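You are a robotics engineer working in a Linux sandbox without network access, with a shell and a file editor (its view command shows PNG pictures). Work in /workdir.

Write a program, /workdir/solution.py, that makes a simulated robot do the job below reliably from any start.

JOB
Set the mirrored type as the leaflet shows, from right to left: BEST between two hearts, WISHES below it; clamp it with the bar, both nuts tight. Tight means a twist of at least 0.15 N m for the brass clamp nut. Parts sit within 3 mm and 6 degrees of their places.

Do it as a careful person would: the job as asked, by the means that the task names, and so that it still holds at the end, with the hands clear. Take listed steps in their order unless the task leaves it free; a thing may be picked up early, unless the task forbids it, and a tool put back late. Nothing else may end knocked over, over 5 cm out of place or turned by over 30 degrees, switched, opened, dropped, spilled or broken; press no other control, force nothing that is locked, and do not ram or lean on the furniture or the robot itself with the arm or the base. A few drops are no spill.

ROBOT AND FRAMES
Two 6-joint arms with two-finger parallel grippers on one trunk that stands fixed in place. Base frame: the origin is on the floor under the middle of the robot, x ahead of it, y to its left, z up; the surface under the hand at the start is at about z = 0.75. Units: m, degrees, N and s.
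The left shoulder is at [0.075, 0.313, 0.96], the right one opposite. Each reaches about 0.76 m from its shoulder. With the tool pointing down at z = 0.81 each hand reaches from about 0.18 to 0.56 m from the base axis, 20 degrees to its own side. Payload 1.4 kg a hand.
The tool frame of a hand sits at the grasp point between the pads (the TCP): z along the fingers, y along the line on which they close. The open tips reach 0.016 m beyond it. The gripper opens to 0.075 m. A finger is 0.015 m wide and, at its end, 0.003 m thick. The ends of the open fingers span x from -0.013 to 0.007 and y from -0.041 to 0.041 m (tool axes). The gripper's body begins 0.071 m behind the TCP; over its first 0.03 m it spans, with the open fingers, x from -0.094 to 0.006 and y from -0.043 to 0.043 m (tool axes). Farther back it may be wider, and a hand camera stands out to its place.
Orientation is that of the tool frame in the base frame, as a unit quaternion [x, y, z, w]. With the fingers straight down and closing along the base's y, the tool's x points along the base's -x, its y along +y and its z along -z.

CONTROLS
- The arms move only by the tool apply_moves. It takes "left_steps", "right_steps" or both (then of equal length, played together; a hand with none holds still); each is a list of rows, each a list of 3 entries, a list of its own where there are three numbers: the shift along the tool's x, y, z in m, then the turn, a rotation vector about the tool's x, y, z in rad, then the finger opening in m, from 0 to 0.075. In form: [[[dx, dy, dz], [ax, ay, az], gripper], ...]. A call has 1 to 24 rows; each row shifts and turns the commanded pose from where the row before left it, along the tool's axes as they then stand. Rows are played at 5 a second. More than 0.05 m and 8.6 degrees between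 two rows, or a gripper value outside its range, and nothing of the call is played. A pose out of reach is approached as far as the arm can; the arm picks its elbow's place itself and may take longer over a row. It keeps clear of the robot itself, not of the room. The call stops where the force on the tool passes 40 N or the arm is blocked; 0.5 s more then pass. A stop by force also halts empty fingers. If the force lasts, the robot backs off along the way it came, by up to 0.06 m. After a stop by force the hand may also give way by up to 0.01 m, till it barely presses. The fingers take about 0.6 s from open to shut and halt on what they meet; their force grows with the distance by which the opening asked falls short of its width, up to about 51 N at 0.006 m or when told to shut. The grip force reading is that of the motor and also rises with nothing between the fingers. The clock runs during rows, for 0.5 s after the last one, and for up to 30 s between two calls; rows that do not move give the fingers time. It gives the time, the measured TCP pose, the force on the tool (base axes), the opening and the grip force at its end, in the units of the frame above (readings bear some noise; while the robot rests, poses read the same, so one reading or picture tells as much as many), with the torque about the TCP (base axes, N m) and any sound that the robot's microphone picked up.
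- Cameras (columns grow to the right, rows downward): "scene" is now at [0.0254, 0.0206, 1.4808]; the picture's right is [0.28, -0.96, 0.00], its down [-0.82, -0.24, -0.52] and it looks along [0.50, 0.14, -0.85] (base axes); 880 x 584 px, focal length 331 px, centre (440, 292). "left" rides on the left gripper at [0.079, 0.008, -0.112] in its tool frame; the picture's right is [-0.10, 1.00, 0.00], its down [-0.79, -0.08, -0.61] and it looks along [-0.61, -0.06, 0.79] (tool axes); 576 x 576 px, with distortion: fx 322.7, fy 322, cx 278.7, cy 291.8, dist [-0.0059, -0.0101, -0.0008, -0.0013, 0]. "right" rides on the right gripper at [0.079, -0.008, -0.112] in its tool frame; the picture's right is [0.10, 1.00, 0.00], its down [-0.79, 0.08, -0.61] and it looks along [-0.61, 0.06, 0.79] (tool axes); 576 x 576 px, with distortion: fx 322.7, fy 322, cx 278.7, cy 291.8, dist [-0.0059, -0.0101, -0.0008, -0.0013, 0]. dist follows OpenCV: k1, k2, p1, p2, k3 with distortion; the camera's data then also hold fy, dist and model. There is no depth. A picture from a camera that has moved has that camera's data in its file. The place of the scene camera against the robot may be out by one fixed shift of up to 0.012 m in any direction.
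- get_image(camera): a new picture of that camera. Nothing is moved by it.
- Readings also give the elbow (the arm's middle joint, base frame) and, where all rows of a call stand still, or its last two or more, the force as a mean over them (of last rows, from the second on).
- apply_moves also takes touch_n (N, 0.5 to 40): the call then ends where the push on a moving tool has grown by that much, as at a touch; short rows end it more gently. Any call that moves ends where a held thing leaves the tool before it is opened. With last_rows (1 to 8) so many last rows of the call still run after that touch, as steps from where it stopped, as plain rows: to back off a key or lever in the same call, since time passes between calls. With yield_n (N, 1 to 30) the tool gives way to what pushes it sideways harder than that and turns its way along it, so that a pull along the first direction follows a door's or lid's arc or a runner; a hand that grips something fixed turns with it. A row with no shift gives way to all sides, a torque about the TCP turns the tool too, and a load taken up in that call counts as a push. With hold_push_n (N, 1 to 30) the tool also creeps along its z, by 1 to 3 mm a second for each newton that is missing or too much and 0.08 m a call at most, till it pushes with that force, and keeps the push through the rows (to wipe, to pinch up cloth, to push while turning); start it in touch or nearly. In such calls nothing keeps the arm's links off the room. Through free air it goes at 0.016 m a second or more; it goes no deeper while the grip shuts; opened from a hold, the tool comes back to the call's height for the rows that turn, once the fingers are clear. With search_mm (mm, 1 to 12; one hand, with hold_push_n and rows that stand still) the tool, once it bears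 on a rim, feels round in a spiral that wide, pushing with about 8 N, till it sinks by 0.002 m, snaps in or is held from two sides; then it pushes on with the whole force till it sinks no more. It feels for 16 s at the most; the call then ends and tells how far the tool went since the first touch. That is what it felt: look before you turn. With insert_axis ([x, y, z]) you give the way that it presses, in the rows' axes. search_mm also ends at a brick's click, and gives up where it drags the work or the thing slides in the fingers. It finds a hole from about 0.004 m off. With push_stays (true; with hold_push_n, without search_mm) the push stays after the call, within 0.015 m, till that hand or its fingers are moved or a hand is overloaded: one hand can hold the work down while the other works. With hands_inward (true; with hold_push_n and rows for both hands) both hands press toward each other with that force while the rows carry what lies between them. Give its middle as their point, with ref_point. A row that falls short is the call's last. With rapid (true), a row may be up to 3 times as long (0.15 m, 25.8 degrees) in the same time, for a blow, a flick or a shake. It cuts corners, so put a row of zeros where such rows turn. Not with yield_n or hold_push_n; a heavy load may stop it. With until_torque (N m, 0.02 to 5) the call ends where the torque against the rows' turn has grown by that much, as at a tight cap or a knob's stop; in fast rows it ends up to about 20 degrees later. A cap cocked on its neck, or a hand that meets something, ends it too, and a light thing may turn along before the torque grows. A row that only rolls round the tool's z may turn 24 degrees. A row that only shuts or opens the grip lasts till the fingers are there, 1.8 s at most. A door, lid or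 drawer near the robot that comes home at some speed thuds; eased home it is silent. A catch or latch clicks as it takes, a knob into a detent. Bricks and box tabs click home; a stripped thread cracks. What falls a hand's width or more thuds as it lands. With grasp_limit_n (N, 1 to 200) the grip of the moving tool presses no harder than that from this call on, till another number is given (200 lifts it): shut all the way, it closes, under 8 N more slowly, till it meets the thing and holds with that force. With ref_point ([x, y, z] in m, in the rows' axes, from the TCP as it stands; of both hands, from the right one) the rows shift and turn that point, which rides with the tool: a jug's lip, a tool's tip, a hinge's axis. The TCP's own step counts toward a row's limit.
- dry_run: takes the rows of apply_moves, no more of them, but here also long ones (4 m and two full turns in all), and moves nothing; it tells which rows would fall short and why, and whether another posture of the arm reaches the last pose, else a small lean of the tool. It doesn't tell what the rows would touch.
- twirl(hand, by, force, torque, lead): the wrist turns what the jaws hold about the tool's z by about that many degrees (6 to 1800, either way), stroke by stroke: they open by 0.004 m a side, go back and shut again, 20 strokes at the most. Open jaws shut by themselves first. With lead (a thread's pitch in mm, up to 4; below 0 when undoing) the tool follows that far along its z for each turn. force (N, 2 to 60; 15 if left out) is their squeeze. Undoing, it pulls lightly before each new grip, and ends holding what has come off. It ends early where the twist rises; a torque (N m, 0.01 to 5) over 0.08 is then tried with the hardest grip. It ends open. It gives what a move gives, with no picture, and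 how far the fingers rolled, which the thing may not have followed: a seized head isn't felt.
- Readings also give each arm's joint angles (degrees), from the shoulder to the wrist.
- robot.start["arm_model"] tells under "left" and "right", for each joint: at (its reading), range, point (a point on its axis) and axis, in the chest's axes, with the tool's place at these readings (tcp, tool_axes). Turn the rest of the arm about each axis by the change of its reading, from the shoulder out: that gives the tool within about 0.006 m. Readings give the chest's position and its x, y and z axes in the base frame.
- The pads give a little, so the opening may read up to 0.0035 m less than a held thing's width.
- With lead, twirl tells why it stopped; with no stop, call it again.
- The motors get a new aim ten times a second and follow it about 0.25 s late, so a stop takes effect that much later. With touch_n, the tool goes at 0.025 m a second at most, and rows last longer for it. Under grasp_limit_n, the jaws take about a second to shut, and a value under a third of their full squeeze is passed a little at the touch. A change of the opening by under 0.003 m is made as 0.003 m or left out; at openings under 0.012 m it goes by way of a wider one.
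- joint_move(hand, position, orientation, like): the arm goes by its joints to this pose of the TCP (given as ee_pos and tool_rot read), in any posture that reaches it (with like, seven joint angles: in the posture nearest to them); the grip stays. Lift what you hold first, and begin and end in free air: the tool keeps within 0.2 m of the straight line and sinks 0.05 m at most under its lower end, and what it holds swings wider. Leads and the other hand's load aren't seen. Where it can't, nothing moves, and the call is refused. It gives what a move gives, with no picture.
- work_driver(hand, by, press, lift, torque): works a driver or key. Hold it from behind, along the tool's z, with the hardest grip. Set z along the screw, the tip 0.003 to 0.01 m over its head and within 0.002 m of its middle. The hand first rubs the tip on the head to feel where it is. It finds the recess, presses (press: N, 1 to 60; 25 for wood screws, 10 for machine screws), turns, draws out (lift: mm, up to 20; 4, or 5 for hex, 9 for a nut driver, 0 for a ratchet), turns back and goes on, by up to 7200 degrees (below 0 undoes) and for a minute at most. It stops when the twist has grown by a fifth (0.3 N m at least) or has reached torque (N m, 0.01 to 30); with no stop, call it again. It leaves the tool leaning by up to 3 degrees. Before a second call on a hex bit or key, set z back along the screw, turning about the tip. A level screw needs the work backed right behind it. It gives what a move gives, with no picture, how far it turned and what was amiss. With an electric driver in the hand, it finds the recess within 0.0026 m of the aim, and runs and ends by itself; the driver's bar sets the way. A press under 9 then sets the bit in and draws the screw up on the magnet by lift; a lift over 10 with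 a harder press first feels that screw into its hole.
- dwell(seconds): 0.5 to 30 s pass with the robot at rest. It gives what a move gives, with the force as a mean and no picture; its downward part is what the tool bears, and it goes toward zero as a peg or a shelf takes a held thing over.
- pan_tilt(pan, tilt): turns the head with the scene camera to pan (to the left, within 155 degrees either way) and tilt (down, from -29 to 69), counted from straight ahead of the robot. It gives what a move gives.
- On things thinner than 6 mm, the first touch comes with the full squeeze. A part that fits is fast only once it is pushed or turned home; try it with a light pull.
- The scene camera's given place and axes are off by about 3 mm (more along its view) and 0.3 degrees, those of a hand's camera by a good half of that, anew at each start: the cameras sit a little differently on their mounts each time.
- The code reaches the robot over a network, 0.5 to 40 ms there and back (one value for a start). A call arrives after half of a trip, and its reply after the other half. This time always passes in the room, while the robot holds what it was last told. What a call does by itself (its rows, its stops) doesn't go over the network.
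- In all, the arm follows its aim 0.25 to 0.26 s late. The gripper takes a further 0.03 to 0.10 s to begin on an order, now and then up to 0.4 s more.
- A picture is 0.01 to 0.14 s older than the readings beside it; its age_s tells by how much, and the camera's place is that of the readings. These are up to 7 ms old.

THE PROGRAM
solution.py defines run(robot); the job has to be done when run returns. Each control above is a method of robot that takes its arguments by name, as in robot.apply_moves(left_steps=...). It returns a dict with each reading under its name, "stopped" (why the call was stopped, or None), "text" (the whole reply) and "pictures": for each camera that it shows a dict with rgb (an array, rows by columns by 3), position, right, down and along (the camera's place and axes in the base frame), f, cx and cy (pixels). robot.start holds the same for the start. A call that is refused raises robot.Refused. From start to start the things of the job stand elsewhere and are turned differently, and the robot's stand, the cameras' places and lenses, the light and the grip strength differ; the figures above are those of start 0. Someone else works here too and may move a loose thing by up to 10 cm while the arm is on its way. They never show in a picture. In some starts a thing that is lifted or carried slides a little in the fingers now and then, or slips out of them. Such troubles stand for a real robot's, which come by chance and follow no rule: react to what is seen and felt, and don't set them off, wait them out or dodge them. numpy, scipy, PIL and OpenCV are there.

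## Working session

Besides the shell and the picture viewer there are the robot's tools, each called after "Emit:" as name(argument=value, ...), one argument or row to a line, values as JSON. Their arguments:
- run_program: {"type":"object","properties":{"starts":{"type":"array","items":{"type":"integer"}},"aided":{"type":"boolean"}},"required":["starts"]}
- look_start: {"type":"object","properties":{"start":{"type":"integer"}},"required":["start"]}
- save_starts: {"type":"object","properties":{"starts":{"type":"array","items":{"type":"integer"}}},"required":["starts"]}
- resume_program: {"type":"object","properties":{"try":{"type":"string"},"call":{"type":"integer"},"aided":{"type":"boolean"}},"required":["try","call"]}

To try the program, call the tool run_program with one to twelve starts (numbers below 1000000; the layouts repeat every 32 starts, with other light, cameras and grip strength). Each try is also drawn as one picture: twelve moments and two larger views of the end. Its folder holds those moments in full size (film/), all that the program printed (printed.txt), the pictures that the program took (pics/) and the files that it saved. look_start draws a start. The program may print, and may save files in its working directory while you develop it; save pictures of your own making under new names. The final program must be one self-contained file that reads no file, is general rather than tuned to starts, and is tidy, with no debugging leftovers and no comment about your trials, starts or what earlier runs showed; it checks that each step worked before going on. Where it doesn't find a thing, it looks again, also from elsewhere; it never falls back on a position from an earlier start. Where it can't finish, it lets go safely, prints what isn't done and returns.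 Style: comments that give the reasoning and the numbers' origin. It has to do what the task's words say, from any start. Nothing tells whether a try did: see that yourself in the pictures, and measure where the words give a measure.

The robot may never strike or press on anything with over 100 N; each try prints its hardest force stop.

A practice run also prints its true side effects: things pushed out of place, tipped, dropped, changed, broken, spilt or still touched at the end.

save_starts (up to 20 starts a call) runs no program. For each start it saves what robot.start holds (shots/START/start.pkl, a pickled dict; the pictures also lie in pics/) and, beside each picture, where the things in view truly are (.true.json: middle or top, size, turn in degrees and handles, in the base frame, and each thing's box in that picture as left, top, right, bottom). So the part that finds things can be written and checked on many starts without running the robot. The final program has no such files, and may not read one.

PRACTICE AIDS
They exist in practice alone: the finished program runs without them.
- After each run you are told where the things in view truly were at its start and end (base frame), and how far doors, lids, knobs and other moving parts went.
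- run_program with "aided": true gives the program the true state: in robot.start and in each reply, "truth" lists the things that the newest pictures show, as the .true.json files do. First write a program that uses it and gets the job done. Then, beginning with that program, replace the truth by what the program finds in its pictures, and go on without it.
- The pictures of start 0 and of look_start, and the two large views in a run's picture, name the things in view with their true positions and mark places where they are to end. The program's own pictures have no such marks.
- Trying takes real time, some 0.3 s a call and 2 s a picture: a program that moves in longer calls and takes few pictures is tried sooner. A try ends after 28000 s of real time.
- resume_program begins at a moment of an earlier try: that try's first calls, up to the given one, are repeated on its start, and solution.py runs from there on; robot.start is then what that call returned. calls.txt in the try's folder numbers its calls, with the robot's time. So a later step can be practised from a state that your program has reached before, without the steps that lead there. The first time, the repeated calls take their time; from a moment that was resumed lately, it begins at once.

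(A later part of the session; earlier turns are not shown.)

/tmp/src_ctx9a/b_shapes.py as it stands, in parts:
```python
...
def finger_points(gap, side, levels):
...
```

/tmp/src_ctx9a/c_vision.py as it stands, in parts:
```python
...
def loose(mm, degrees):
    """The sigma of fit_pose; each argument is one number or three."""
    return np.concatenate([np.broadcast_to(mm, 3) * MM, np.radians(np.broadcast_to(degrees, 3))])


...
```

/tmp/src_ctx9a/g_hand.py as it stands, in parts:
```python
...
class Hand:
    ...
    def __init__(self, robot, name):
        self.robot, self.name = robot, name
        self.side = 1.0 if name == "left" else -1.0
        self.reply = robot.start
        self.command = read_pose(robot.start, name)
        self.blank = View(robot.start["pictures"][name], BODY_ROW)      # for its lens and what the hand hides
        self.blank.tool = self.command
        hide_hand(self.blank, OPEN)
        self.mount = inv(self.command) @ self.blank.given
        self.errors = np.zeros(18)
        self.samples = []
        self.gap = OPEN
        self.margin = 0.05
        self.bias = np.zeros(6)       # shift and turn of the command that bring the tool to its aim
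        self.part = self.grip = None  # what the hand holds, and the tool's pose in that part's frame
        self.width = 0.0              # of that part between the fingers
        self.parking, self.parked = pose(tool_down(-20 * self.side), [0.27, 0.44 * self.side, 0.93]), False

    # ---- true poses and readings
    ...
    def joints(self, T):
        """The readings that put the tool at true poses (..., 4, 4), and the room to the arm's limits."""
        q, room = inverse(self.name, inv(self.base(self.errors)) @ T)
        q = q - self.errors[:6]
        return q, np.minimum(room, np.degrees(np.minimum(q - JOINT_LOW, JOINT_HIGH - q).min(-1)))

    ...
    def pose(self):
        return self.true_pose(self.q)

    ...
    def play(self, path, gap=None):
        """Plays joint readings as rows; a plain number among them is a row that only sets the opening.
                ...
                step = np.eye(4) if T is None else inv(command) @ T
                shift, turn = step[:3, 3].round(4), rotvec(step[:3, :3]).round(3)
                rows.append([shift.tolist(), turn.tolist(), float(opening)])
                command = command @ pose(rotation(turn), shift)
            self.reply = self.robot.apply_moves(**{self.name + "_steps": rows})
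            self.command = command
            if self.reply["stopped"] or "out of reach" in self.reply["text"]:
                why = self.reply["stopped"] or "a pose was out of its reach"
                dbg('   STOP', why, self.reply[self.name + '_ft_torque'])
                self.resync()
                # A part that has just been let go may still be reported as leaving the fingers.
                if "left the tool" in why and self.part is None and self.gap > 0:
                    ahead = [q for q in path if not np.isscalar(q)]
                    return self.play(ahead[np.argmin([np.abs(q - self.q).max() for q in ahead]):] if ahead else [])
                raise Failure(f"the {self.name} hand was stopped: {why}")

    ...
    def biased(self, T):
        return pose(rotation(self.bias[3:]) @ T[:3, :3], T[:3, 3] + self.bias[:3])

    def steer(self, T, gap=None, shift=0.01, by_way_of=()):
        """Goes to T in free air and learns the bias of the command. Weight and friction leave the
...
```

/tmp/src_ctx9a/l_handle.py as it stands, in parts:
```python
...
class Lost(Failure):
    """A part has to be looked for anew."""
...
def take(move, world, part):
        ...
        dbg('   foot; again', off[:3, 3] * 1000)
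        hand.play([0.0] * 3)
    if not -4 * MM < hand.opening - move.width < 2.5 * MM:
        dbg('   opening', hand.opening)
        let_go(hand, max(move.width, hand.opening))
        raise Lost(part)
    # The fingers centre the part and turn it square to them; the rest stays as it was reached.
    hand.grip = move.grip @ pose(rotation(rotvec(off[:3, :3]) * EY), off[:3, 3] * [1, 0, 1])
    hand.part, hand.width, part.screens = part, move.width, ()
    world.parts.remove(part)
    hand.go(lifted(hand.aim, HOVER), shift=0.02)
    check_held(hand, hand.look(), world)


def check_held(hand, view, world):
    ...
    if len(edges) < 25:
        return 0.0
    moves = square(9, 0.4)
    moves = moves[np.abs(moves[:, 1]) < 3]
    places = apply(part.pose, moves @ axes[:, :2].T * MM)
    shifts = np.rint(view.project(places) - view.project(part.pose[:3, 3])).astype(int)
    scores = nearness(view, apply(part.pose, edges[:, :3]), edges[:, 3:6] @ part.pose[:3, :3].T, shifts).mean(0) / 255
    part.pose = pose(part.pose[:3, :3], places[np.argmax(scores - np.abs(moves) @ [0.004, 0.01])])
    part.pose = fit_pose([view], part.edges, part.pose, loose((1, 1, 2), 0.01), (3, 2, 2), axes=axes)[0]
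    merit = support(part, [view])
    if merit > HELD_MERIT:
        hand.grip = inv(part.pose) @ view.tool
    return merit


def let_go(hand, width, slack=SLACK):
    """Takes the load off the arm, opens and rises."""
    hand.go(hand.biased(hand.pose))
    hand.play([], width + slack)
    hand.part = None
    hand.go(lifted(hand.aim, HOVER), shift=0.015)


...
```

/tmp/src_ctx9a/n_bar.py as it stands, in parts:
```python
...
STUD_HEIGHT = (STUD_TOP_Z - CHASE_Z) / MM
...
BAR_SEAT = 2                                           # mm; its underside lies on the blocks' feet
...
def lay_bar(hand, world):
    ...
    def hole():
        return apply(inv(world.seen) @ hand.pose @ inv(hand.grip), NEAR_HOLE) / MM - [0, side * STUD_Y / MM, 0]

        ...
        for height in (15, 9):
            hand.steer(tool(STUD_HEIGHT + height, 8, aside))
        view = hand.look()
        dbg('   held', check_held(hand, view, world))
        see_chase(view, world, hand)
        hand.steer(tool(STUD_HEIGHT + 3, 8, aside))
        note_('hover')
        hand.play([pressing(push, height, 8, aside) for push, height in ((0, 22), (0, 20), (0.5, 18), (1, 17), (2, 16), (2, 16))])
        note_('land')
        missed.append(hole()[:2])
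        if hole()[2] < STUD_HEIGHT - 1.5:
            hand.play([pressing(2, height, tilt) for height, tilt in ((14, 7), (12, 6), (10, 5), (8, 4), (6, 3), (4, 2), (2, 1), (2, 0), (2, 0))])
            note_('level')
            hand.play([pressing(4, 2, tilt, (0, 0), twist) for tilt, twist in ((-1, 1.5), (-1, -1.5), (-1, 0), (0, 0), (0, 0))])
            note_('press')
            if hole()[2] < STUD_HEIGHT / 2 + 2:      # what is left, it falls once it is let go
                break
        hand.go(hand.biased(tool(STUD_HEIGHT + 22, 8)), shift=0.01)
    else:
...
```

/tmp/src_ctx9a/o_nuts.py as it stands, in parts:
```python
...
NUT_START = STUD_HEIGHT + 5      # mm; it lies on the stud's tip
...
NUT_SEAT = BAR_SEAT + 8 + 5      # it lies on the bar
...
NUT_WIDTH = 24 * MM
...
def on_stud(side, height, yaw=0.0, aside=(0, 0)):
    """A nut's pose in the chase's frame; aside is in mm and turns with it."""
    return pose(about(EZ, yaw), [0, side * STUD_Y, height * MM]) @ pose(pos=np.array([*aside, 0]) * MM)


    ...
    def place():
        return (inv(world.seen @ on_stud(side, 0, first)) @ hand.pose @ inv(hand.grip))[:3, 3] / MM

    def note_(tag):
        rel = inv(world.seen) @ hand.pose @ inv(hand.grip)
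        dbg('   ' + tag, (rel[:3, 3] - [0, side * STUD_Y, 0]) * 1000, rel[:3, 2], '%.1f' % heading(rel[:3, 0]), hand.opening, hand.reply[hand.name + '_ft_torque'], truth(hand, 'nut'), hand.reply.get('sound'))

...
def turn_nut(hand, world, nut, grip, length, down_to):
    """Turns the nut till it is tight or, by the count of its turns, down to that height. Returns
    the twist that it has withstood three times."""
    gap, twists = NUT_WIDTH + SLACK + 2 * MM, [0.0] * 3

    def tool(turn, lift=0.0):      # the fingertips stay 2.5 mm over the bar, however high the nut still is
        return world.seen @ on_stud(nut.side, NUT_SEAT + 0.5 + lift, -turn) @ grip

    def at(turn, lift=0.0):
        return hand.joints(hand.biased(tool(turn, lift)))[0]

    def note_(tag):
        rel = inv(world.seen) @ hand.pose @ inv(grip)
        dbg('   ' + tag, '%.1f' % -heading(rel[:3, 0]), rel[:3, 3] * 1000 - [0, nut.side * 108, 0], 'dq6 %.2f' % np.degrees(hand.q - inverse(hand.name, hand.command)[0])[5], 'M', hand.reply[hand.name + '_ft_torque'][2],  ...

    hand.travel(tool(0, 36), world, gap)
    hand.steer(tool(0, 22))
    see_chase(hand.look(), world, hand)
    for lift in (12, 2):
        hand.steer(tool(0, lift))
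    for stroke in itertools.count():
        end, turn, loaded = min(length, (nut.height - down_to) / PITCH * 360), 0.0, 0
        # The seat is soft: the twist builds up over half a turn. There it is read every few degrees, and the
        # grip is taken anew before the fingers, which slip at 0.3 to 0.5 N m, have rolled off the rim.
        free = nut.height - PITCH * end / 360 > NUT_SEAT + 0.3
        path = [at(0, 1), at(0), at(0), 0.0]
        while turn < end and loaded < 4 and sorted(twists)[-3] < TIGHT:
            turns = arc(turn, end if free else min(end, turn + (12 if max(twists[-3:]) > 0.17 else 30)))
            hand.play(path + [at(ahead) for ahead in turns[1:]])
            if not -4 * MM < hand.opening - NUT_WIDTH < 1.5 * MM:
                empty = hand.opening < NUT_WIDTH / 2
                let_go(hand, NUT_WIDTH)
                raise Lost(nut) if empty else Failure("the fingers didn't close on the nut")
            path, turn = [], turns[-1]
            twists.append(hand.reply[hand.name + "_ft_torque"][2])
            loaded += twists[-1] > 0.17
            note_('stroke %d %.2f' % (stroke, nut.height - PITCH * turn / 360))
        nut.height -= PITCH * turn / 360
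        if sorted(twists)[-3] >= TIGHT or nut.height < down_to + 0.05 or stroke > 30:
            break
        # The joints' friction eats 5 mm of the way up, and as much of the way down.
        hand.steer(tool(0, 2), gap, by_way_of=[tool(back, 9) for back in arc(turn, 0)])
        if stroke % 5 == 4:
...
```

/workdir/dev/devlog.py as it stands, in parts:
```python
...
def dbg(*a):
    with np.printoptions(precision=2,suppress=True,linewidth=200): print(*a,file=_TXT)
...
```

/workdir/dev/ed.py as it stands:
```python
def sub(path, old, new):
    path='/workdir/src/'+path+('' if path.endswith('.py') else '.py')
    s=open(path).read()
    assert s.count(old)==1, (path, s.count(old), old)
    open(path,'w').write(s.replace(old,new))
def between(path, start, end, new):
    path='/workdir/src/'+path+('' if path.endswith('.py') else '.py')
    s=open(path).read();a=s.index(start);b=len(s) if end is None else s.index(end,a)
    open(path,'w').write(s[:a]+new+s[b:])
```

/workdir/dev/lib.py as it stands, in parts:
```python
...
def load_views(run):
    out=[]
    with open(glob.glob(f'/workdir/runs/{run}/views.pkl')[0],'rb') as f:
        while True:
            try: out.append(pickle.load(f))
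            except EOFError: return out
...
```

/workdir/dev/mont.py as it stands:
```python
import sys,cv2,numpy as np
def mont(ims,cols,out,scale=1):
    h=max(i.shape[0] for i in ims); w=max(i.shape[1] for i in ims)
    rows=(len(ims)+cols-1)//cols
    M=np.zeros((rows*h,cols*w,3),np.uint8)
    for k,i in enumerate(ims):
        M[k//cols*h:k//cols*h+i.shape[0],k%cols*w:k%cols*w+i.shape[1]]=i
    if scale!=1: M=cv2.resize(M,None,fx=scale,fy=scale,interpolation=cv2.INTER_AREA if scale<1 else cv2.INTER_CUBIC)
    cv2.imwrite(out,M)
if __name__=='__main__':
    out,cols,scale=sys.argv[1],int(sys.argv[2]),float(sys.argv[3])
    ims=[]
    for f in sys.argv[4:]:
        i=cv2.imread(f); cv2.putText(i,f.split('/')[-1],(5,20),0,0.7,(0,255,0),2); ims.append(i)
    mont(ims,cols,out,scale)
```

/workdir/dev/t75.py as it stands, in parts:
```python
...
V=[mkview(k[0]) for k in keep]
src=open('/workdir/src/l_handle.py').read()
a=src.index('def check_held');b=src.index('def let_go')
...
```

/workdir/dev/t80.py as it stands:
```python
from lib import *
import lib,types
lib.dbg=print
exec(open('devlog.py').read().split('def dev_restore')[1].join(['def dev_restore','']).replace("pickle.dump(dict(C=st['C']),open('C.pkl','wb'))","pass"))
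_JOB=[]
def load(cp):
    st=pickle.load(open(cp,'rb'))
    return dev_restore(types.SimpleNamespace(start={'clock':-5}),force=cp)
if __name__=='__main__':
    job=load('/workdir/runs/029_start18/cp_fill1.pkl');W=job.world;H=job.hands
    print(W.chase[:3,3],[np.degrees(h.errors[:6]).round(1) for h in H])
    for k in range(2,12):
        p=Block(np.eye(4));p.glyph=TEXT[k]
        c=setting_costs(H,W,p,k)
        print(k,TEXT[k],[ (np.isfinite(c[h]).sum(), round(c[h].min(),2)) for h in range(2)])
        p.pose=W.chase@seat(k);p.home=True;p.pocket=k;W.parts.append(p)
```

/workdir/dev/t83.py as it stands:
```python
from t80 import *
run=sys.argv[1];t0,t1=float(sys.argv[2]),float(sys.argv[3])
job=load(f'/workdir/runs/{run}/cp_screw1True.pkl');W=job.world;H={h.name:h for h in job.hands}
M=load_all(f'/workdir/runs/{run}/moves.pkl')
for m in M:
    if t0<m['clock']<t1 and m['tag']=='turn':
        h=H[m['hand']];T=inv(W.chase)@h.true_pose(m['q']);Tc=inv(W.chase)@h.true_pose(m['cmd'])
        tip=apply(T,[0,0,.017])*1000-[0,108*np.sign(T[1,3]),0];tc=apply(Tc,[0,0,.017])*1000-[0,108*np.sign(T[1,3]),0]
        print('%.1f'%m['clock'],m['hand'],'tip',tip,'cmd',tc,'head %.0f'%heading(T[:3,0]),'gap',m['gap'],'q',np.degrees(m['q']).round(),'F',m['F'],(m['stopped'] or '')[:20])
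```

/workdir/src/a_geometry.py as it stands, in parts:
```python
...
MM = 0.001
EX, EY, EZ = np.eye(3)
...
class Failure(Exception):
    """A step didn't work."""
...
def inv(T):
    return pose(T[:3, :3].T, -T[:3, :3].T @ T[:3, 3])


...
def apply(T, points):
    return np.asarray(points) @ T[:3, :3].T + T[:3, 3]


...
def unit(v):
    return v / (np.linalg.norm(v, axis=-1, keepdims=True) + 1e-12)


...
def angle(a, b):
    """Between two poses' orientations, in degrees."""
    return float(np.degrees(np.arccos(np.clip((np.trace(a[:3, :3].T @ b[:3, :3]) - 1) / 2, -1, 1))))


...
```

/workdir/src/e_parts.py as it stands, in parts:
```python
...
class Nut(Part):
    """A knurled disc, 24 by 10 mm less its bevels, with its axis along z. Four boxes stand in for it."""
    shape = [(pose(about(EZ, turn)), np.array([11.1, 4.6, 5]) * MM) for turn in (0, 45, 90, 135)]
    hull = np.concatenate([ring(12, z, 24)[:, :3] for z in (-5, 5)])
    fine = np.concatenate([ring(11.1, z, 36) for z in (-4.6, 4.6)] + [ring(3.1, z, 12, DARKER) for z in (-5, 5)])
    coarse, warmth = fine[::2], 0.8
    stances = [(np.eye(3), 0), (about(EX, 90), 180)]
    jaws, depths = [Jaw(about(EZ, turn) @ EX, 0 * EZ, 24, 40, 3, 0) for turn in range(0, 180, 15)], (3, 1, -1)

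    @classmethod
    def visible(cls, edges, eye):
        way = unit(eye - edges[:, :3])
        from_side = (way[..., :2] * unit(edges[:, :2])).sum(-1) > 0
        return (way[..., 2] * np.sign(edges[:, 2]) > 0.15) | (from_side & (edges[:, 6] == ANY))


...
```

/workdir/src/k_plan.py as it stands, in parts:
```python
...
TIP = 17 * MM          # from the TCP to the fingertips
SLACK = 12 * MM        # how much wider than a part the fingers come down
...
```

```bash
cd /workdir; for s in 4 16; do sed -n '/^grip/,$p' runs/031_start$s/dev.txt | cut -c1-170 | sed 's/open \(\[[^]]*\]\) .*\((\[-\?[0-9], 1[01][0-9], [0-9]*\]\).*/open \1 \2/; s/STOP.*(left hand)/STOP/; s/; the commanded.*//' | awk '/chase/{printf "\n%s",$0;next}{printf " | %s",$0}' | sed 's/  */ /g' | cut -c1-300; echo; done
```

```text
 | grip left 150 [ 0.09 0.15 -0.98] [-1.22 -2.11 13.79]
 chase [-2.07 0.24 -0.71] 0.70 297 9 | dx -2 open [-2.1 1.2 9.6] ([0, 108, 20] | shut [-0.4 1. 9.9] 0.0227 | 50 [ 0.5 -1.1 9.7] 0.0227 0.12 | 100 [ 0.6 -3.4 9.7] 0.0227 0.16 | 150 [-1.3 -3.7 9.8] 0.0227 0.07
 chase [-1.09 1.89 -0.49] 0.81 247 1 | dx -4 open [-1.9 2.8 5.6] ([0, 108, 20] | shut [-0.4 2.5 5.6] 0.0247 | 50 [11.7 1.1 6.4] 0.0203 0.17 | STOP: the held thing left the tool | FAIL [24.6 -1.9 9.6] 0.0
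 chase [-0.8 2.85 -0.49] 0.79 247 1 | dx -6 open [-0.9 3.8 4.1] ([0, 108, 20] | shut [0.7 3.7 3.7] 0.0248 | 50 [12.7 1.5 5. ] 0.02 0.2 | STOP: the held thing left the tool | FAIL [24.7 -2.4 6.3] 0.0
 chase [-1.2 1.59 -0.23] 0.81 238 1 | dx -3 open [-0.6 1.6 10.5] ([-1, 108, 20] | shut [-0.5 2. 9.6] 0.0225 | 50 [ 0. -1. 9.5] 0.0225 0.17 | 100 [ 0.4 -2.2 10.2] 0.0225 0.07 | 150 [-1.7 -3.3 9.5] 0.0223 0.06
 chase [-1.21 2.37 -0.65] 0.79 242 1 | dx -5 open [-1.9 2.8 4.4] ([-1, 108, 19] | shut [-0. 3. 4.5] 0.0248 | 50 [11.5 0.9 5.2] 0.02 0.14 | STOP: the held thing left the tool | FAIL [25.4 -0.6 8.2] 0.0
 chase [-0.98 2.84 -0.36] 0.77 304 1 | dx -7 open [-0.8 3.6 6.9] ([-1, 108, 19] | shut [0.2 3.5 6.2] 0.0241 | 50 [11.5 0.9 7.2] 0.0205 0.14 | STOP: the held thing left the tool | FAIL [25.1 -3.3 10.7] 0.0
 chase [-1.84 1.79 -0.37] 0.75 301 9 | dx -4 open [-2.1 3. 7.7] ([-1, 108, 19] | shut [0.9 6.8 8.1] 0.0236 | 50 [11.2 1.1 8.4] 0.0203 0.11 | STOP: the held thing left the tool | FAIL [23.7 -3.3 11.1] 0.0
 chase [-1.57 2.99 -0.56] 0.81 243 1 | dx -3 open [-0.8 4.1 10.3] ([-1, 108, 19] | shut [-0.3 3.9 9.7] 0.0229 | 50 [ 1.9 0.9 10.2] 0.0229 0.09 | 100 [ 1.2 -1.2 9.7] 0.0229 0.09 | 150 [-1.3 -2.4 10. ] 0.0227 0.12
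 chase [-3.16 1.1 -1.37] 0.84 246 1 | dx 0 open [-3.5 1.6 11.4] ([-1, 108, 19] | shut [-1.6 1.4 11. ] 0.0229 | 50 [-1.2 -0.6 10.8] 0.0229 0.07 | 100 [-1.3 -1.9 10.8] 0.0227 0.02 | 150 [-2.4 -2.5 10.6] 0.0227 0.07
 chase [-1.53 2.82 -0.62] 0.81 247 1 | dx 2 open [-0.7 3.6 14.5] ([-1, 108, 19] | shut [-0.9 3.4 12.2] 0.0229 | 50 [ 0.2 0.5 12.4] 0.0229 0.07 | 100 [-0.2 -2.2 12.3] 0.0229 0.03 | 150 [-1.5 -1.6 12.5] 0.0227 0.11
 chase [-1.49 2.9 -0.62] 0.80 246 1 | dx 4 open [-2.8 3.8 12.9] ([-1, 108, 18] | shut [-1. 3.1 13. ] 0.0229 | 50 [ 0.7 1.8 12.6] 0.0229 0.06 | 100 [-0.1 -2.4 13. ] 0.0229 0.09 | 150 [-1.6 -2.3 12.9] 0.0227 0.07
 chase [-1.81 3.17 -0.79] 0.80 243 1 | dx 3 open [-3. 4.6 14.4] ([-1, 108, 18] | shut [-0.6 3.5 14.5] 0.0229 | 50 [ 0.6 1.5 14.4] 0.0229 0.08 | 100 [ 0.2 -2.2 14.9] 0.0229 0.09 | 150 [-1.7 -0.9 14. ] 0.0227 -0.02
 chase [-1.69 3.26 -0.79] 0.81 242 1 | dx 5 open [-3.3 4.2 16.2] ([-1, 108, 17] | shut [-1.1 2.9 16.4] 0.0229 | 50 [ 0.1 1.4 16.1] 0.0229 0.06 | 100 [-0.5 -1. 16.1] 0.0229 0.05 | 150 [-2.5 -2.2 15.8] 0.0229 0.07
 chase [-1.55 3.2 -0.64] 0.79 246 1 | dx 6 open [-5. 4.4 15.2] ([-2, 109, 17] | shut [-1.3 2.8 15.3] 0.0229 | 50 [-0.4 0.3 15.4] 0.0229 0.09 | 100 [-0.7 -1.4 15. ] 0.0229 0.05 | 150 [-2.1 -3. 15.5] 0.0229 0.06
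 chase [-2.08 1.87 -0.58] 0.76 242 1 | dx 4 open [-3.6 3.1 14.7] ([-2, 109, 17] | shut [-1.7 2.3 14.6] 0.0229 | 50 [-0.4 1.1 15.1] 0.0229 0.06 | 100 [-0.8 -0.3 14.4] 0.0229 0.06 | 150 [-2.3 -1.8 14. ] 0.0229 0.02
 chase [-1.67 3.47 -0.42] 0.81 247 1 | dx 5 open [-1.8 4.1 15.9] ([-2, 109, 16] | shut [-0.9 3.4 15.5] 0.0229 | 50 [ 0.8 2.2 16.3] 0.0229 0.09 | 100 [-0.2 -1.2 15.7] 0.0229 0.08 | 150 [-2.1 -2.3 15.3] 0.0229 0.07

 | grip left 150 [ 0.09 0.15 -0.98] [-1.22 -2.11 13.79]
 chase [ 0.73 2.09 -0.27] 0.86 252 1 | dx -2 open [ 0.6 2.3 10.4] ([0, 108, 20] | shut [ 2.4 2.7 10.3] 0.0224 | 50 [ 3.1 1.3 10.4] 0.0224 0.12 | 100 [ 2.2 -1.4 10.2] 0.0224 0.11 | 150 [ 1. -1.4 10.5] 0.0224 0.07
 chase [ 0.79 2.2 -0.55] 0.87 249 1 | dx -4 open [2.3 2.8 8.1] ([0, 108, 20] | shut [4. 6.4 8.3] 0.0236 | 50 [13.9 1.5 8.5] 0.0201 0.11 | STOP: the held thing left the tool | FAIL [27.2 -2.4 11.1] 0.0
 chase [ 0.11 2.24 -0.92] 0.85 253 1 | dx -6 open [-0.4 2.8 6.1] ([-1, 108, 20] | shut [1.7 3.1 5.9] 0.0247 | 50 [14.7 2.7 7. ] 0.0201 0.16 | STOP: the held thing left the tool | FAIL [26.2 -2.6 9.1] 0.0
 chase [-0.73 0.96 -0.52] 0.87 249 1 | dx -3 open [-1.7 2.3 8.9] ([-1, 108, 20] | shut [ 1.3 1.7 10.6] 0.0228 | 50 [ 2.5 -0.4 10.7] 0.0228 0.02 | 100 [ 2. -2.3 10.6] 0.0228 0.1 | 150 [-0.4 -3.1 10.3] 0.0228 0.01
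 chase [-1.77 1.13 -1.85] 0.91 246 1 | dx -5 open [-2.3 1.7 5.5] ([-1, 108, 19] | shut [1.1 1.8 5.9] 0.0251 | 50 [13.7 1.4 6.8] 0.0198 0.16 | STOP: the held thing left the tool | FAIL [26.1 -2.6 8.7] 0.0
 chase [-0. 2.03 -0.52] 0.89 246 1 | dx -7 open [-0.2 2.5 5.4] ([-1, 108, 19] | shut [1. 2.3 5.2] 0.0251 | 50 [13.3 1.9 5.7] 0.0198 0.11 | STOP: the held thing left the tool | FAIL [26.5 -1.3 8.6] 0.0
 chase [-0.26 2.01 -0.32] 0.89 253 1 | dx -4 open [-1.5 3. 7.9] ([-1, 108, 19] | shut [2.1 6.2 7.8] 0.0236 | 50 [13.3 1.3 8.6] 0.0201 0.13 | STOP: the held thing left the tool | FAIL [25.4 -1.9 12. ] 0.0
 chase [-0.24 2.04 -0.54] 0.86 254 1 | dx -3 open [-1. 2.5 8.9] ([-1, 108, 19] | STOP: the force on the tool passed its limit at 40 N (the readings are from after the stop) | FAIL [ 1.8 2.7 10.6] 0.0262
 chase [-0.68 1.12 -0.59] 0.87 254 1 | dx 0 open [-0.2 1.7 13.5] ([-1, 108, 19] | shut [ 0.4 1.1 13.6] 0.0228 | 50 [ 1.2 -0.5 13.6] 0.0228 0.05 | 100 [ 0.9 -2.1 13.7] 0.0228 0.1 | 150 [-0. -2.2 13.5] 0.0228 0.06
 chase [ 0.04 2.41 -1.06] 0.86 257 1 | dx 2 open [-0. 3.2 13.8] ([-1, 108, 19] | shut [ 1. 2.9 13.5] 0.0228 | 50 [ 2.1 0.1 13.4] 0.0228 0.08 | 100 [ 1.7 -2.3 13.5] 0.0228 0.05 | 150 [-0.7 -2.9 12.9] 0.0228 0.03
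 chase [ 0.03 1.91 -0.57] 0.84 255 1 | dx 4 open [-0. 1.3 16.5] ([-1, 108, 18] | shut [ 0.4 2.3 16.6] 0.0228 | 50 [ 0.7 -0.3 16.2] 0.0228 0.06 | 100 [ 0.4 -1.1 16.2] 0.0228 0.05 | 150 [-0.2 -1.6 16.2] 0.0228 0.09
 chase [-0.37 1.87 -1.03] 0.85 257 1 | dx 3 open [-1.6 3.1 13.8] ([-1, 108, 18] | shut [ 0.4 2.3 13.7] 0.0228 | 50 [ 1.2 0.7 13.5] 0.0228 0.04 | 100 [ 0.6 -1.5 13.6] 0.0228 0.03 | 150 [-0.5 -0.7 13. ] 0.0228 0.03
 chase [ 0.16 2.4 -0.11] 0.85 255 1 | dx 5 open [-0.2 2.6 18. ] ([-1, 108, 18] | shut [ 0.2 1.8 17.4] 0.0228 | 50 [ 1.6 1.4 17.8] 0.0228 0.07 | 100 [ 0.7 -1.3 17.8] 0.0228 0.07 | 150 [-0.2 -0.9 17.3] 0.0228 0.04
 chase [ 0.14 2.34 -0.39] 0.84 255 1 | dx 6 open [-0.2 3. 18.4] ([-1, 108, 17] | shut [ 0.4 2.5 17.6] 0.0228 | 50 [ 1.1 0.4 17.9] 0.0228 0.08 | 100 [ 0.5 -0.9 17.4] 0.0228 0.03 | 150 [-0.2 -1. 17.3] 0.0228 0.07
 chase [-0.54 1.16 -1.03] 0.84 263 1 | dx 4 open [ 0.5 2.1 17.7] ([-1, 108, 17] | shut [ 0.6 2.6 16.6] 0.0228 | 50 [ 1.5 0.3 16.5] 0.0228 0.05 | 100 [ 1.1 -1.7 16.5] 0.0228 0.06 | 150 [-0.9 -2.4 15.9] 0.0228 0.04
 chase [-0.01 2.44 -0.55] 0.86 259 1 | dx 5 open [-0. 3.3 18.1] ([-1, 108, 16] | shut [ 0.8 3.2 17.8] 0.0228 | 50 [ 1.7 0.9 18.3] 0.0228 0.06 | 100 [ 1.9 0.5 18. ] 0.0228 0.09 | 150 [-0.7 -2.3 17.7] 0.0228 -0.04
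```

```bash
cd /workdir/dev && sed -i "s/'q',np.degrees(m\['q'\]).round(),/'q',np.degrees(m['cmd']).round(),'room %.1f'%inverse(h.name,forward(h.name,m['cmd']))[1],/" t83.py && python3 t83.py 029_start15 1160 1200; grep -n " 11[789][0-9]\.[0-9]" ../runs/029_start15/calls.txt | tail -22 | cut -c1-200
```

```text
1161.8 left tip [ 2.14  3.35 12.81] cmd [2.16 5.29 9.56] head -165 gap 0.0228 q [-24.  56.  64.  51.   8.  41.] room 37.2 F [6.6, -2.6, 1.7] 
1163.1 left tip [ 2.01  2.13 12.69] cmd [2.13 4.98 9.59] head 166 gap 0.0228 q [-24.  56.  64.  49.   3.  12.] room 39.4 F [1.0, -1.3, 0.7] 
1164.5 left tip [ 1.73  1.35 12.15] cmd [2.03 4.8  9.53] head 136 gap 0.0228 q [-25.  56.  64.  49.  -2. -16.] room 39.0 F [0.0, -1.0, 2.3] 
1166.0 left tip [ 0.91  0.09 12.51] cmd [1.79 4.61 9.52] head 106 gap 0.0228 q [-26.  56.  64.  52.  -6. -46.] room 36.0 F [4.9, -2.6, 1.0] 
1167.4 left tip [-0.05  1.1  11.87] cmd [1.5  4.62 9.57] head 76 gap 0.0228 q [-26.  56.  64.  57.  -8. -76.] room 31.2 F [-2.6, 0.1, 1.4] 
1172.7 left tip [ 1.13  3.57 12.28] cmd [ 2.06  5.47 11.57] head -135 gap 0.0376 q [-23.  55.  63.  55.  11.  71.] room 32.7 F [1.1, 0.8, 2.7] 
1175.1 left tip [ 2.87  3.31 12.99] cmd [ 2.08  5.01 10.97] head -164 gap 0.0228 q [-24.  55.  64.  51.   8.  42.] room 37.0 F [4.1, -2.3, 1.6] 
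1176.4 left tip [ 2.32  1.53 12.28] cmd [ 2.08  4.73 10.9 ] head 166 gap 0.0224 q [-24.  55.  64.  49.   3.  12.] room 39.1 F [-3.1, 1.0, -0.3] 
1177.8 left tip [ 2.44  1.13 12.65] cmd [ 2.01  4.5  10.97] head 136 gap 0.0224 q [-25.  55.  64.  49.  -2. -16.] room 38.6 F [1.3, -2.0, 2.0] 
1179.1 left tip [ 1.66  0.61 12.24] cmd [ 1.7   4.38 10.94] head 106 gap 0.0224 q [-26.  55.  64.  52.  -6. -46.] room 35.7 F [0.1, -0.6, 0.2] 
1180.5 left tip [ 0.07  0.37 12.58] cmd [ 1.52  4.4  10.89] head 76 gap 0.0224 q [-26.  56.  63.  57.  -8. -76.] room 30.9 F [0.0, -1.0, 0.3] 
1185.8 left tip [ 1.97  3.4  15.35] cmd [ 1.95  5.3  12.98] head -135 gap 0.0376 q [-23.  55.  63.  56.  11.  71.] room 32.4 F [-4.6, 1.8, 0.7] 
1188.2 left tip [ 2.05  2.56 13.21] cmd [ 1.46  4.9  10.19] head -163 gap 0.0228 q [-24.  55.  64.  51.   8.  41.] room 37.1 F [0.2, -0.5, 0.9] 
1189.2 left tip [ 2.43  2.33 13.38] cmd [ 1.52  4.81 10.15] head -175 gap 0.0228 q [-24.  55.  64.  50.   6.  30.] room 38.3 F [-1.5, -0.6, 0.4] 
1190.1 left tip [ 2.34  1.59 13.51] cmd [ 1.44  4.73 10.19] head 174 gap 0.0228 q [-24.  55.  64.  49.   4.  18.] room 39.0 F [2.5, -2.4, 2.7] 
1191.0 left tip [ 3.6   1.92 12.97] cmd [ 1.44  4.63 10.15] head 161 gap 0.0228 q [-25.  55.  64.  49.   2.   7.] room 39.3 F [-6.8, 0.3, 1.1] 
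1195.0 left tip [ 2.41  2.   15.21] cmd [ 1.32  5.1  12.2 ] head -135 gap 0.0376 q [-23.  55.  63.  55.  11.  71.] room 32.5 F [5.0, -2.2, 0.1] 
1197.1 left tip [ 2.    3.25 12.46] cmd [-0.34  5.22  9.52] head -146 gap 0.0224 q [-24.  55.  64.  53.  10.  59.] room 34.6 F [4.0, -2.4, 1.4] 
1198.0 left tip [ 2.9   2.7  12.19] cmd [-0.33  5.1   9.57] head -157 gap 0.022 q [-24.  55.  64.  52.   8.  47.] room 36.2 F [2.2, -0.8, 0.0] 
1199.0 left tip [ 3.52  2.52 12.24] cmd [-0.34  5.01  9.52] head -170 gap 0.022 q [-24.  55.  64.  50.   7.  36.] room 37.5 F [3.7, -1.7, -0.6] 
749:749 1172.7 s apply_moves
750:750 1175.1 s apply_moves
751:751 1176.4 s apply_moves
752:752 1177.8 s apply_moves
753:753 1179.1 s apply_moves
754:754 1180.5 s apply_moves
755:755 1185.8 s apply_moves
756:756 1188.2 s apply_moves
757:757 1189.2 s apply_moves
758:758 1190.1 s apply_moves
759:759 1191.0 s apply_moves
760:760 1195.0 s apply_moves
761:761 1195.1 s get_image
762:762 1197.1 s apply_moves
763:763 1198.0 s apply_moves
764:764 1199.0 s apply_moves
```

```bash
cd /workdir/dev && cat > /tmp/e2.py <<'EOF'
import sys;sys.path.insert(0,'/workdir/dev')
from ed import *
sub('o_nuts.py','''    gap, twists = NUT_WIDTH + SLACK + 2 * MM, [0.0] * 3

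    def tool(turn, lift=0.0):      # the fingertips stay 2.5 mm over the bar, however high the nut still is
        return world.seen @ on_stud(nut.side, NUT_SEAT + 0.5 + lift, -turn) @ grip

    def at(turn, lift=0.0):
        return hand.joints(hand.biased(tool(turn, lift)))[0]
''','''    gap, twists = NUT_WIDTH + SLACK + 2 * MM, [0.0] * 3
    # Fingers that reach below the bar's top shut on the bar. Their lowest corner keeps 2.8 mm over it,
    # and a little more while the nut is high.
    lowest = BAR_SEAT + 8 + 2.8 - apply(grip, finger_points(0, 1, [TIP / MM]))[:, 2].min() / MM

    def tool(turn, lift=0.0):
        return world.seen @ on_stud(nut.side, max(lowest + nut.rise, nut.height - 2.5) + lift, -turn) @ grip

    def take_hold():
        for _ in range(5):
            above = hand.steer(tool(0))
            if above < -1.2 * MM:
                hand.steer(tool(0, 2), gap, by_way_of=[tool(0, 9)])
            elif above < 1.8 * MM:
                break
        hand.play([0.0])
        note_('shut %d %.1f' % (_, above * 1000))

    def check_hold():
        """The pads give by 1.1 to 2 mm on the nut, and by less than 0.5 mm with a finger on the bar."""
        given = NUT_WIDTH - hand.opening
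        if not 0.5 * MM < given < 4 * MM:
            nut.rise += 1.0 if given < 4 * MM else 0.0
            let_go(hand, NUT_WIDTH)
            raise Lost(nut) if given > NUT_WIDTH / 2 else Failure("the fingers didn't close on the nut")
''')
sub('o_nuts.py','''        path = [at(0, 1), at(0), at(0), 0.0]
''','''        take_hold()
        check_hold()
''')
sub('o_nuts.py','''            hand.play(path + [at(ahead) for ahead in turns[1:]])
            if not -4 * MM < hand.opening - NUT_WIDTH < 1.5 * MM:
                empty = hand.opening < NUT_WIDTH / 2
                let_go(hand, NUT_WIDTH)
                raise Lost(nut) if empty else Failure("the fingers didn't close on the nut")
            path, turn = [], turns[-1]
''','''            hand.play([hand.joints(hand.biased(tool(ahead)))[0] for ahead in turns[1:]])
            check_hold()
            turn = turns[-1]
''')
sub('g_hand.py',"dbg('   STOP', why, self.reply[self.name + '_ft_torque'])","dbg('   STOP', why, self.reply[self.name + '_ft_torque'], '' if self.reply['stopped'] else self.reply['text'][:400])")
EOF
python3 /tmp/e2.py; sed -n 52,89p ../src/e_parts.py; cat ../src/z_run.py
```

```text
class Part:
    """A loose thing. Its kind gives
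    shape, hull:  its boxes and its outermost points;
    fine, coarse: its edges;
    warmth:       the least log(red / blue) that it shows under any light;
    stances:      how it can lie, each with the turn after which it looks the same;
    jaws, depths: where it is gripped, and how far the fingertips pass a jaw's middle, the best first;
    asides, tips: how far they lie beside it, and by how much the closing line may be tipped."""

    glyph, evidence, merit, home = None, 0.0, 1.0, False
    asides, tips = (0, 3, -3), (0,)
    screens = ()      # boxes that may hide some of it

    def __init__(self, T):
        self.pose = T

    @property
    def boxes(self):
        return placed(self.pose, self.shape)

    @property
    def name(self):
        return (self.glyph + " " if self.glyph else "") + type(self).__name__.lower()

    @classmethod
    def visible(cls, edges, eye):
        return in_sight(edges[:, :3], eye, cls.shape)

    def own_edges(self, eye):
        return self.fine[self.visible(self.fine, eye)]

    def edges(self, eye):
        """Those that show to an eye at this place in the part's frame."""
        own = self.own_edges(eye)
        return own[in_sight(own[:, :3], eye, placed(inv(self.pose), self.screens))] if self.screens else own


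def run(robot):
    job = Job(robot)
    steps = [("finding the chase", job.prepare), ("finding the parts", job.survey), ("setting the type", job.set_type),
             ("laying the bar", job.lay_bar), ("tightening the nuts", job.tighten)]
    try:
        while steps:
            steps[0][1]()
            steps.pop(0)
        print("The type is set and clamped, and both nuts are tight.")
    except (Failure, robot.Refused) as failure:
        print(f"Not done: {', '.join(name for name, _ in steps)} ({failure}).")
    try:
        job.finish()
    except (Failure, robot.Refused) as failure:
        print(f"Not done: clearing the hands ({failure}).")
```

```bash
cd /workdir && python3 - <<'EOF'
import sys;sys.path.insert(0,'/workdir/dev')
from ed import *
sub('e_parts.py','''for turn in range(0, 180, 15)], (3, 1, -1)
''','''for turn in range(0, 180, 15)], (3, 1, -1)
    rise = 0.0      # mm that the fingers keep higher when they turn it, after they have met the bar
''')
EOF
sed -n '/^## bar/,/bar check/p' runs/029_start5/dev.txt | grep -v "   chase\|hover" | cut -c1-190 | sed 's/  */ /g'
```

```text
## bar left cost 1.65 at [96. 92. 0.] up [ 0. -0. 1.] z [ 0.34 -0. -0.94] w 19.2 home t=670
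 reached [ 1.62 0.61 -0.53]
 took 0.88 [ 2.37 1.67 -0.14] 0.1 0.0186
 held 0.7401863715783347
 land [-0.7 -1.62 24.92] [-0.86 0.99 58.37] [-8.91 0.21 -0.06] 0.0186 [([1, 6, 42], 9, -90.0)]
 held 0.7733490196078436
 land [ 0.1 0.4 25.54] [-0.6 2.87 58.1 ] [-8.67 0.2 -0.2 ] 0.0186 [([0, 6, 42], 9, -90.0)]
 held 0.7862156862745102
 land [ 0.71 1.4 25.77] [ 1.39 3.83 58.1 ] [-8.61 0.52 0.14] 0.0186 [([2, 7, 42], 9, -90.0)]
 held 0.7734941176470593
 land [-0.19 -2.92 26.19] [-0.34 -0.42 58.96] [-8.73 0.33 -0.06] 0.0186 [([1, 4, 43], 10, -90.0)]
 held 0.7810862745098044
 land [-2.18 -0.08 25.44] [-3.05 2.29 57.29] [-8.48 0.35 -0.26] 0.0186 [([-1, 6, 42], 9, -90.0)]
 held 0.8014000000000006
 land [ 3. -0.01 26. ] [ 3.14 2.15 56.42] [-8.1 -0.23 0.05] 0.0186 [([4, 5, 41], 9, -90.0)]
 held 0.8102038439138035
 land [-1.88 0.31 25.14] [-2.59 2.86 58.23] [-8.81 0.17 -0.2 ] 0.0186 [([-1, 6, 42], 10, -90.0)]
 held 0.762890196078432
 land [ 2.23 -0.42 26.03] [ 2.46 1.96 57.99] [-8.51 -0.06 0.06] 0.0186 [([4, 5, 42], 9, -90.0)]
 held 0.7794370025237823
 land [-0.86 1.28 25.69] [-1.35 3.78 58.45] [-8.72 -0.18 -0.12] 0.0186 [([1, 7, 42], 10, -90.0)]
 held 0.7860920209668031
 land [ 1.26 2.01 25.17] [ 0.56 4.19 55.74] [-8.14 0.09 -0.19] 0.0186 [([2, 8, 41], 9, -90.0)]
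 held 0.8049427295670751
 land [ 2.76 -1.8 25.11] [ 3.11 0.63 57.45] [-8.61 -0.28 0.12] 0.0186 [([4, 3, 42], 9, -90.0)]
 held 0.781401669578723
 land [-1.36 0.79 25.03] [-3.61 3.32 57.93] [-8.76 -0.2 -0.58] 0.0186 [([0, 7, 42], 9, -91.0)]
 FAIL: the bar didn't go over its stud
 misses 0:0.0 1:0.0 2:0.0 3:0.0 4:0.5 5:0.5 6:0.0 7:0.5 8:0.0 9:0.5 10:0.0 11:0.0
 found []
## bar left cost 2.71 at [-180. 62. -17.] up [-0. -0. 1.] z [ 0. 0. -1.] w 19.2 home t=802
 reached [-1. -1.2 0.08]
 took 0.81 [ 0.89 1.36 -1.6 ] 0.2 0.0186
 held 0.7191666666666668
 land [ 0.39 -1.19 21.84] [-0.04 1.31 54.57] [-8.71 -0.1 -0.11] 0.0186 [([2, 2, 31], 3, -90.0)]
 held 0.703480392156863
 land [-0.07 2.32 22.33] [-0.92 4.46 52.64] [-8.07 0.03 -0.23] 0.0186 [([1, 4, 31], 3, -91.0)]
 held 0.7220254699818074
 land [-1.06 0.06 21.66] [-1.04 2.48 53.88] [-8.58 0.21 -0.01] 0.0186 [([0, 2, 31], 3, -90.0)]
 held 0.7240994542146757
 land [ 1.5 0.81 21.56] [ 1.02 2.9 51.58] [-7.99 -0.06 -0.12] 0.0186 [([2, 2, 31], 3, -90.0)]
 held 0.7313159490600367
 land [-1.41 -2.67 21.8 ] [-2.07 -0.45 52.69] [-8.22 -0.1 -0.17] 0.0186 [([1, 0, 31], 3, -90.0)]
 held 0.7520874183006537
 land [ 1.37 -1.5 21.73] [ 0.43 0.66 52.15] [-8.1 -0.16 -0.24] 0.0186 [([3, 2, 31], 3, -91.0)]
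 held 0.7680331514048923
 land [-0.94 1.77 21.09] [-0.62 3.7 49.91] [-7.67 -0.27 0.1 ] 0.0186 [([1, 4, 29], 3, -90.0)]
 held 0.7244673539518904
 land [-1.77 0.5 21.81] [-2.05 2.46 50.83] [-7.72 -0.09 -0.07] 0.0186 [([0, 3, 30], 3, -90.0)]
 held 0.7108348494036791
 land [ 3.3 0.29 22.47] [ 2. 2.68 54.46] [-8.52 -0.26 -0.33] 0.0186 [([4, 2, 31], 3, -91.0)]
 held 0.7367818880129378
 land [ 0.51 -2.34 21.44] [ 1.75 -0.18 51.9 ] [-8.11 0.02 0.33] 0.0186 [([2, -2, 31], 3, -90.0)]
 held 0.7436587831008694
 land [ 1.09 1.96 23.07] [-0.88 4.16 53.79] [-8.18 -0.23 -0.51] 0.0186 [([2, 5, 31], 3, -91.0)]
 held 0.7435091974934308
 land [-2.7 0.54 14.41] [-1.86 2.46 43.15] [-7.65 -0.33 0.24] 0.0186 [([-1, 1, 22], 2, -90.0)]
 level [-2.62 -0.31 3.19] [-2.05 -0.28 6.61] [-0.91 0.27 0.15] 0.0186 [([-1, -1, 6], 0, -90.0)]
 press [-2.58 0.12 2.94] [-1.97 0.12 3.31] [-0.1 0.45 0.16] 0.0186 [([-1, -1, 6], 0, -90.0)]
 bar check 0.80 [ 0.19 107.42 0.18 -0.91 -108.57 2.01] [([-1, 0, 6], 0, -90.0)]
```

```bash
cd /workdir/dev && cat > t84.py <<'EOF'
from lib import *
out={}
for run in sorted(glob.glob('/workdir/runs/02[89]_start*')):
    name=os.path.basename(run)
    try: R=load_views(name)
    except Exception: continue
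    first=True
    for a,b in zip(R,R[1:]):
        a.pop('png',None)
        if a.get('grip') is None: first=True;continue
        if b.get('grip') is None or a['hand']!=b['hand']: continue
        kind=a['parts'][-1][0]
        if angle(a['grip'],b['grip'])>1: first=False;continue   # re-labelled
        d=(inv(b['grip'])[:3,3]-inv(a['grip'])[:3,3])*1000
        if np.linalg.norm(d)>30: continue
        s=unit(np.array([0,0,.01])-a['mount'][:3,3]);ac=unit(np.cross(EY,s))
        out.setdefault((kind,'first' if a['tag']=='take' else 'later'),[]).append((d@ac,d@s,d[1],name,a['clock'],a['tag']))
for k,v in sorted(out.items()):
    A=np.array([x[:3] for x in v]);print(k,len(A),'median',np.median(A,0),'mad sd',1.48*np.median(np.abs(A-np.median(A,0)),0))
    print('   big:',[('%.1f %.1f'%(x[0],x[1]),x[3][2:3]+x[3][9:],int(x[4]),x[5]) for x in v if abs(x[0]-np.median(A[:,0]))>(1.0 if k[1]=='later' else 2.5)])
print(ac,s)
EOF
python3 t84.py; grep -h -A0 "   land \[" ../runs/029_start*/dev.txt | awk '{gsub(/\[/,"[ ");gsub(/\]/," ]"); if ($5>18) printf "%s ", $5}'
```

```text
('Bar', 'first') 25 median [ 0.63 -1.74  0.81] mad sd [1.8  0.67 1.05]
   big: [('3.5 -2.9', '916', 756, 'take'), ('3.4 -1.0', '922', 744, 'take')]
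('Bar', 'later') 69 median [-0.03 -0.03 -0.02] mad sd [0.08 0.52 0.04]
   big: [('-3.3 -0.1', '85', 847, 'bar'), ('-2.4 -0.2', '95', 819, 'bar')]
('Block', 'first') 346 median [-0.62  0.21 -0.09] mad sd [1.04 1.37 1.03]
   big: [('2.1 -0.8', '810', 330, 'take'), ('2.5 -0.8', '810', 937, 'take'), ('2.5 -0.3', '810', 1047, 'take'), ('-3.6 0.1', '82', 291, 'take'), ('2.4 -0.6', '85', 684, 'take'), ('3.7 -0.9', '916', 354, 'take'), ('2.2 -2.5', '916', 383, 'take'), ('2.5 -0.6', '916', 407, 'take'), ('3.0 0.2', '917', 195, 'take'), ('-3.2 2.0', '917', 277, 'take'), ('2.2 1.4', '922', 418, 'take'), ('-3.2 1.5', '98', 363, 'take'), ('-3.4 -0.1', '98', 419, 'take')]
('Block', 'later') 246 median [0.01 0.11 0.01] mad sd [0.08 0.55 0.08]
   big: []
('Nut', 'first') 36 median [-0.65  0.13 -0.49] mad sd [1.35 1.71 0.59]
   big: [('-4.8 -1.3', '82', 1187, 'take'), ('2.2 -1.1', '85', 1668, 'take'), ('-5.9 -3.0', '88', 1543, 'take'), ('-3.4 -1.0', '98', 792, 'take')]
('Nut', 'later') 41 median [ 0.01 -0.16 -0.02] mad sd [0.03 0.41 0.03]
   big: []
[ 0.84 -0.    0.54] [-0.54 -0.06  0.84]
25.83 19.81 20.16 19.42 25.45 25.84 25.1 19.97 24.22 21.44 21.07 21.39 22.82 18.84 23.2 25.89 26.44 24.92 25.54 25.77 26.19 25.44 26. 25.14 26.03 25.69 25.17 25.11 25.03 21.84 22.33 21.66 21.56 21.8 21.73 21.09 21.81 22.47 21.44 23.07 26.47 24.9 21.14 20.39 23.92 26.03 20.6 
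```

```bash
cd /workdir/dev && cat > /tmp/e3.py <<'EOF'
import sys;sys.path.insert(0,'/workdir/dev')
from ed import *
sub('l_handle.py',"loose((1, 1, 2), 0.01), (3, 2, 2), axes=axes)[0]","loose((1, 1, 0.01 if hand.felt else 2), 0.01), (3, 2, 2), axes=axes)[0]")
sub('l_handle.py',"hand.part, hand.width, part.screens = part, move.width, ()","hand.part, hand.width, hand.felt, part.screens = part, move.width, False, ()")
sub('l_handle.py','''def let_go(hand''','''def feel_range(hand, over):
    """A part that lands so many mm too high has slid in the fingers along the camera's sight, which
    a picture hardly shows. Landings scatter by 0.7 mm."""
    if over > 1.5:
        sight = unit(TIP * EZ - hand.mount[:3, 3])
        hand.grip, hand.felt = hand.grip @ pose(pos=-sight * min(over / max(-hand.pose[2, :3] @ sight, 0.4), 8) * MM), True
        dbg('   felt', over)


def let_go(hand''')
sub('g_hand.py','''        self.width = 0.0              # of that part between the fingers
''','''        self.width = 0.0              # of that part between the fingers
        self.felt = False             # whether its range from the camera is known by touch
''')
sub('n_bar.py','''        note_('land')
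''','''        note_('land')
        feel_range(hand, hole()[2] - STUD_HEIGHT - 0.5)
''')
sub('o_nuts.py','''        note_('land')
''','''        note_('land')
        feel_range(hand, place()[2] - NUT_START)
''')
EOF
python3 /tmp/e3.py; cd ..; python3 dev/build.py dev/devlog.py dev/x_main.py; du -sh runs; df -h /workdir | tail -1
```

```text
8.5G	runs
/dev/vda        252G   11G   71G  13% /
```

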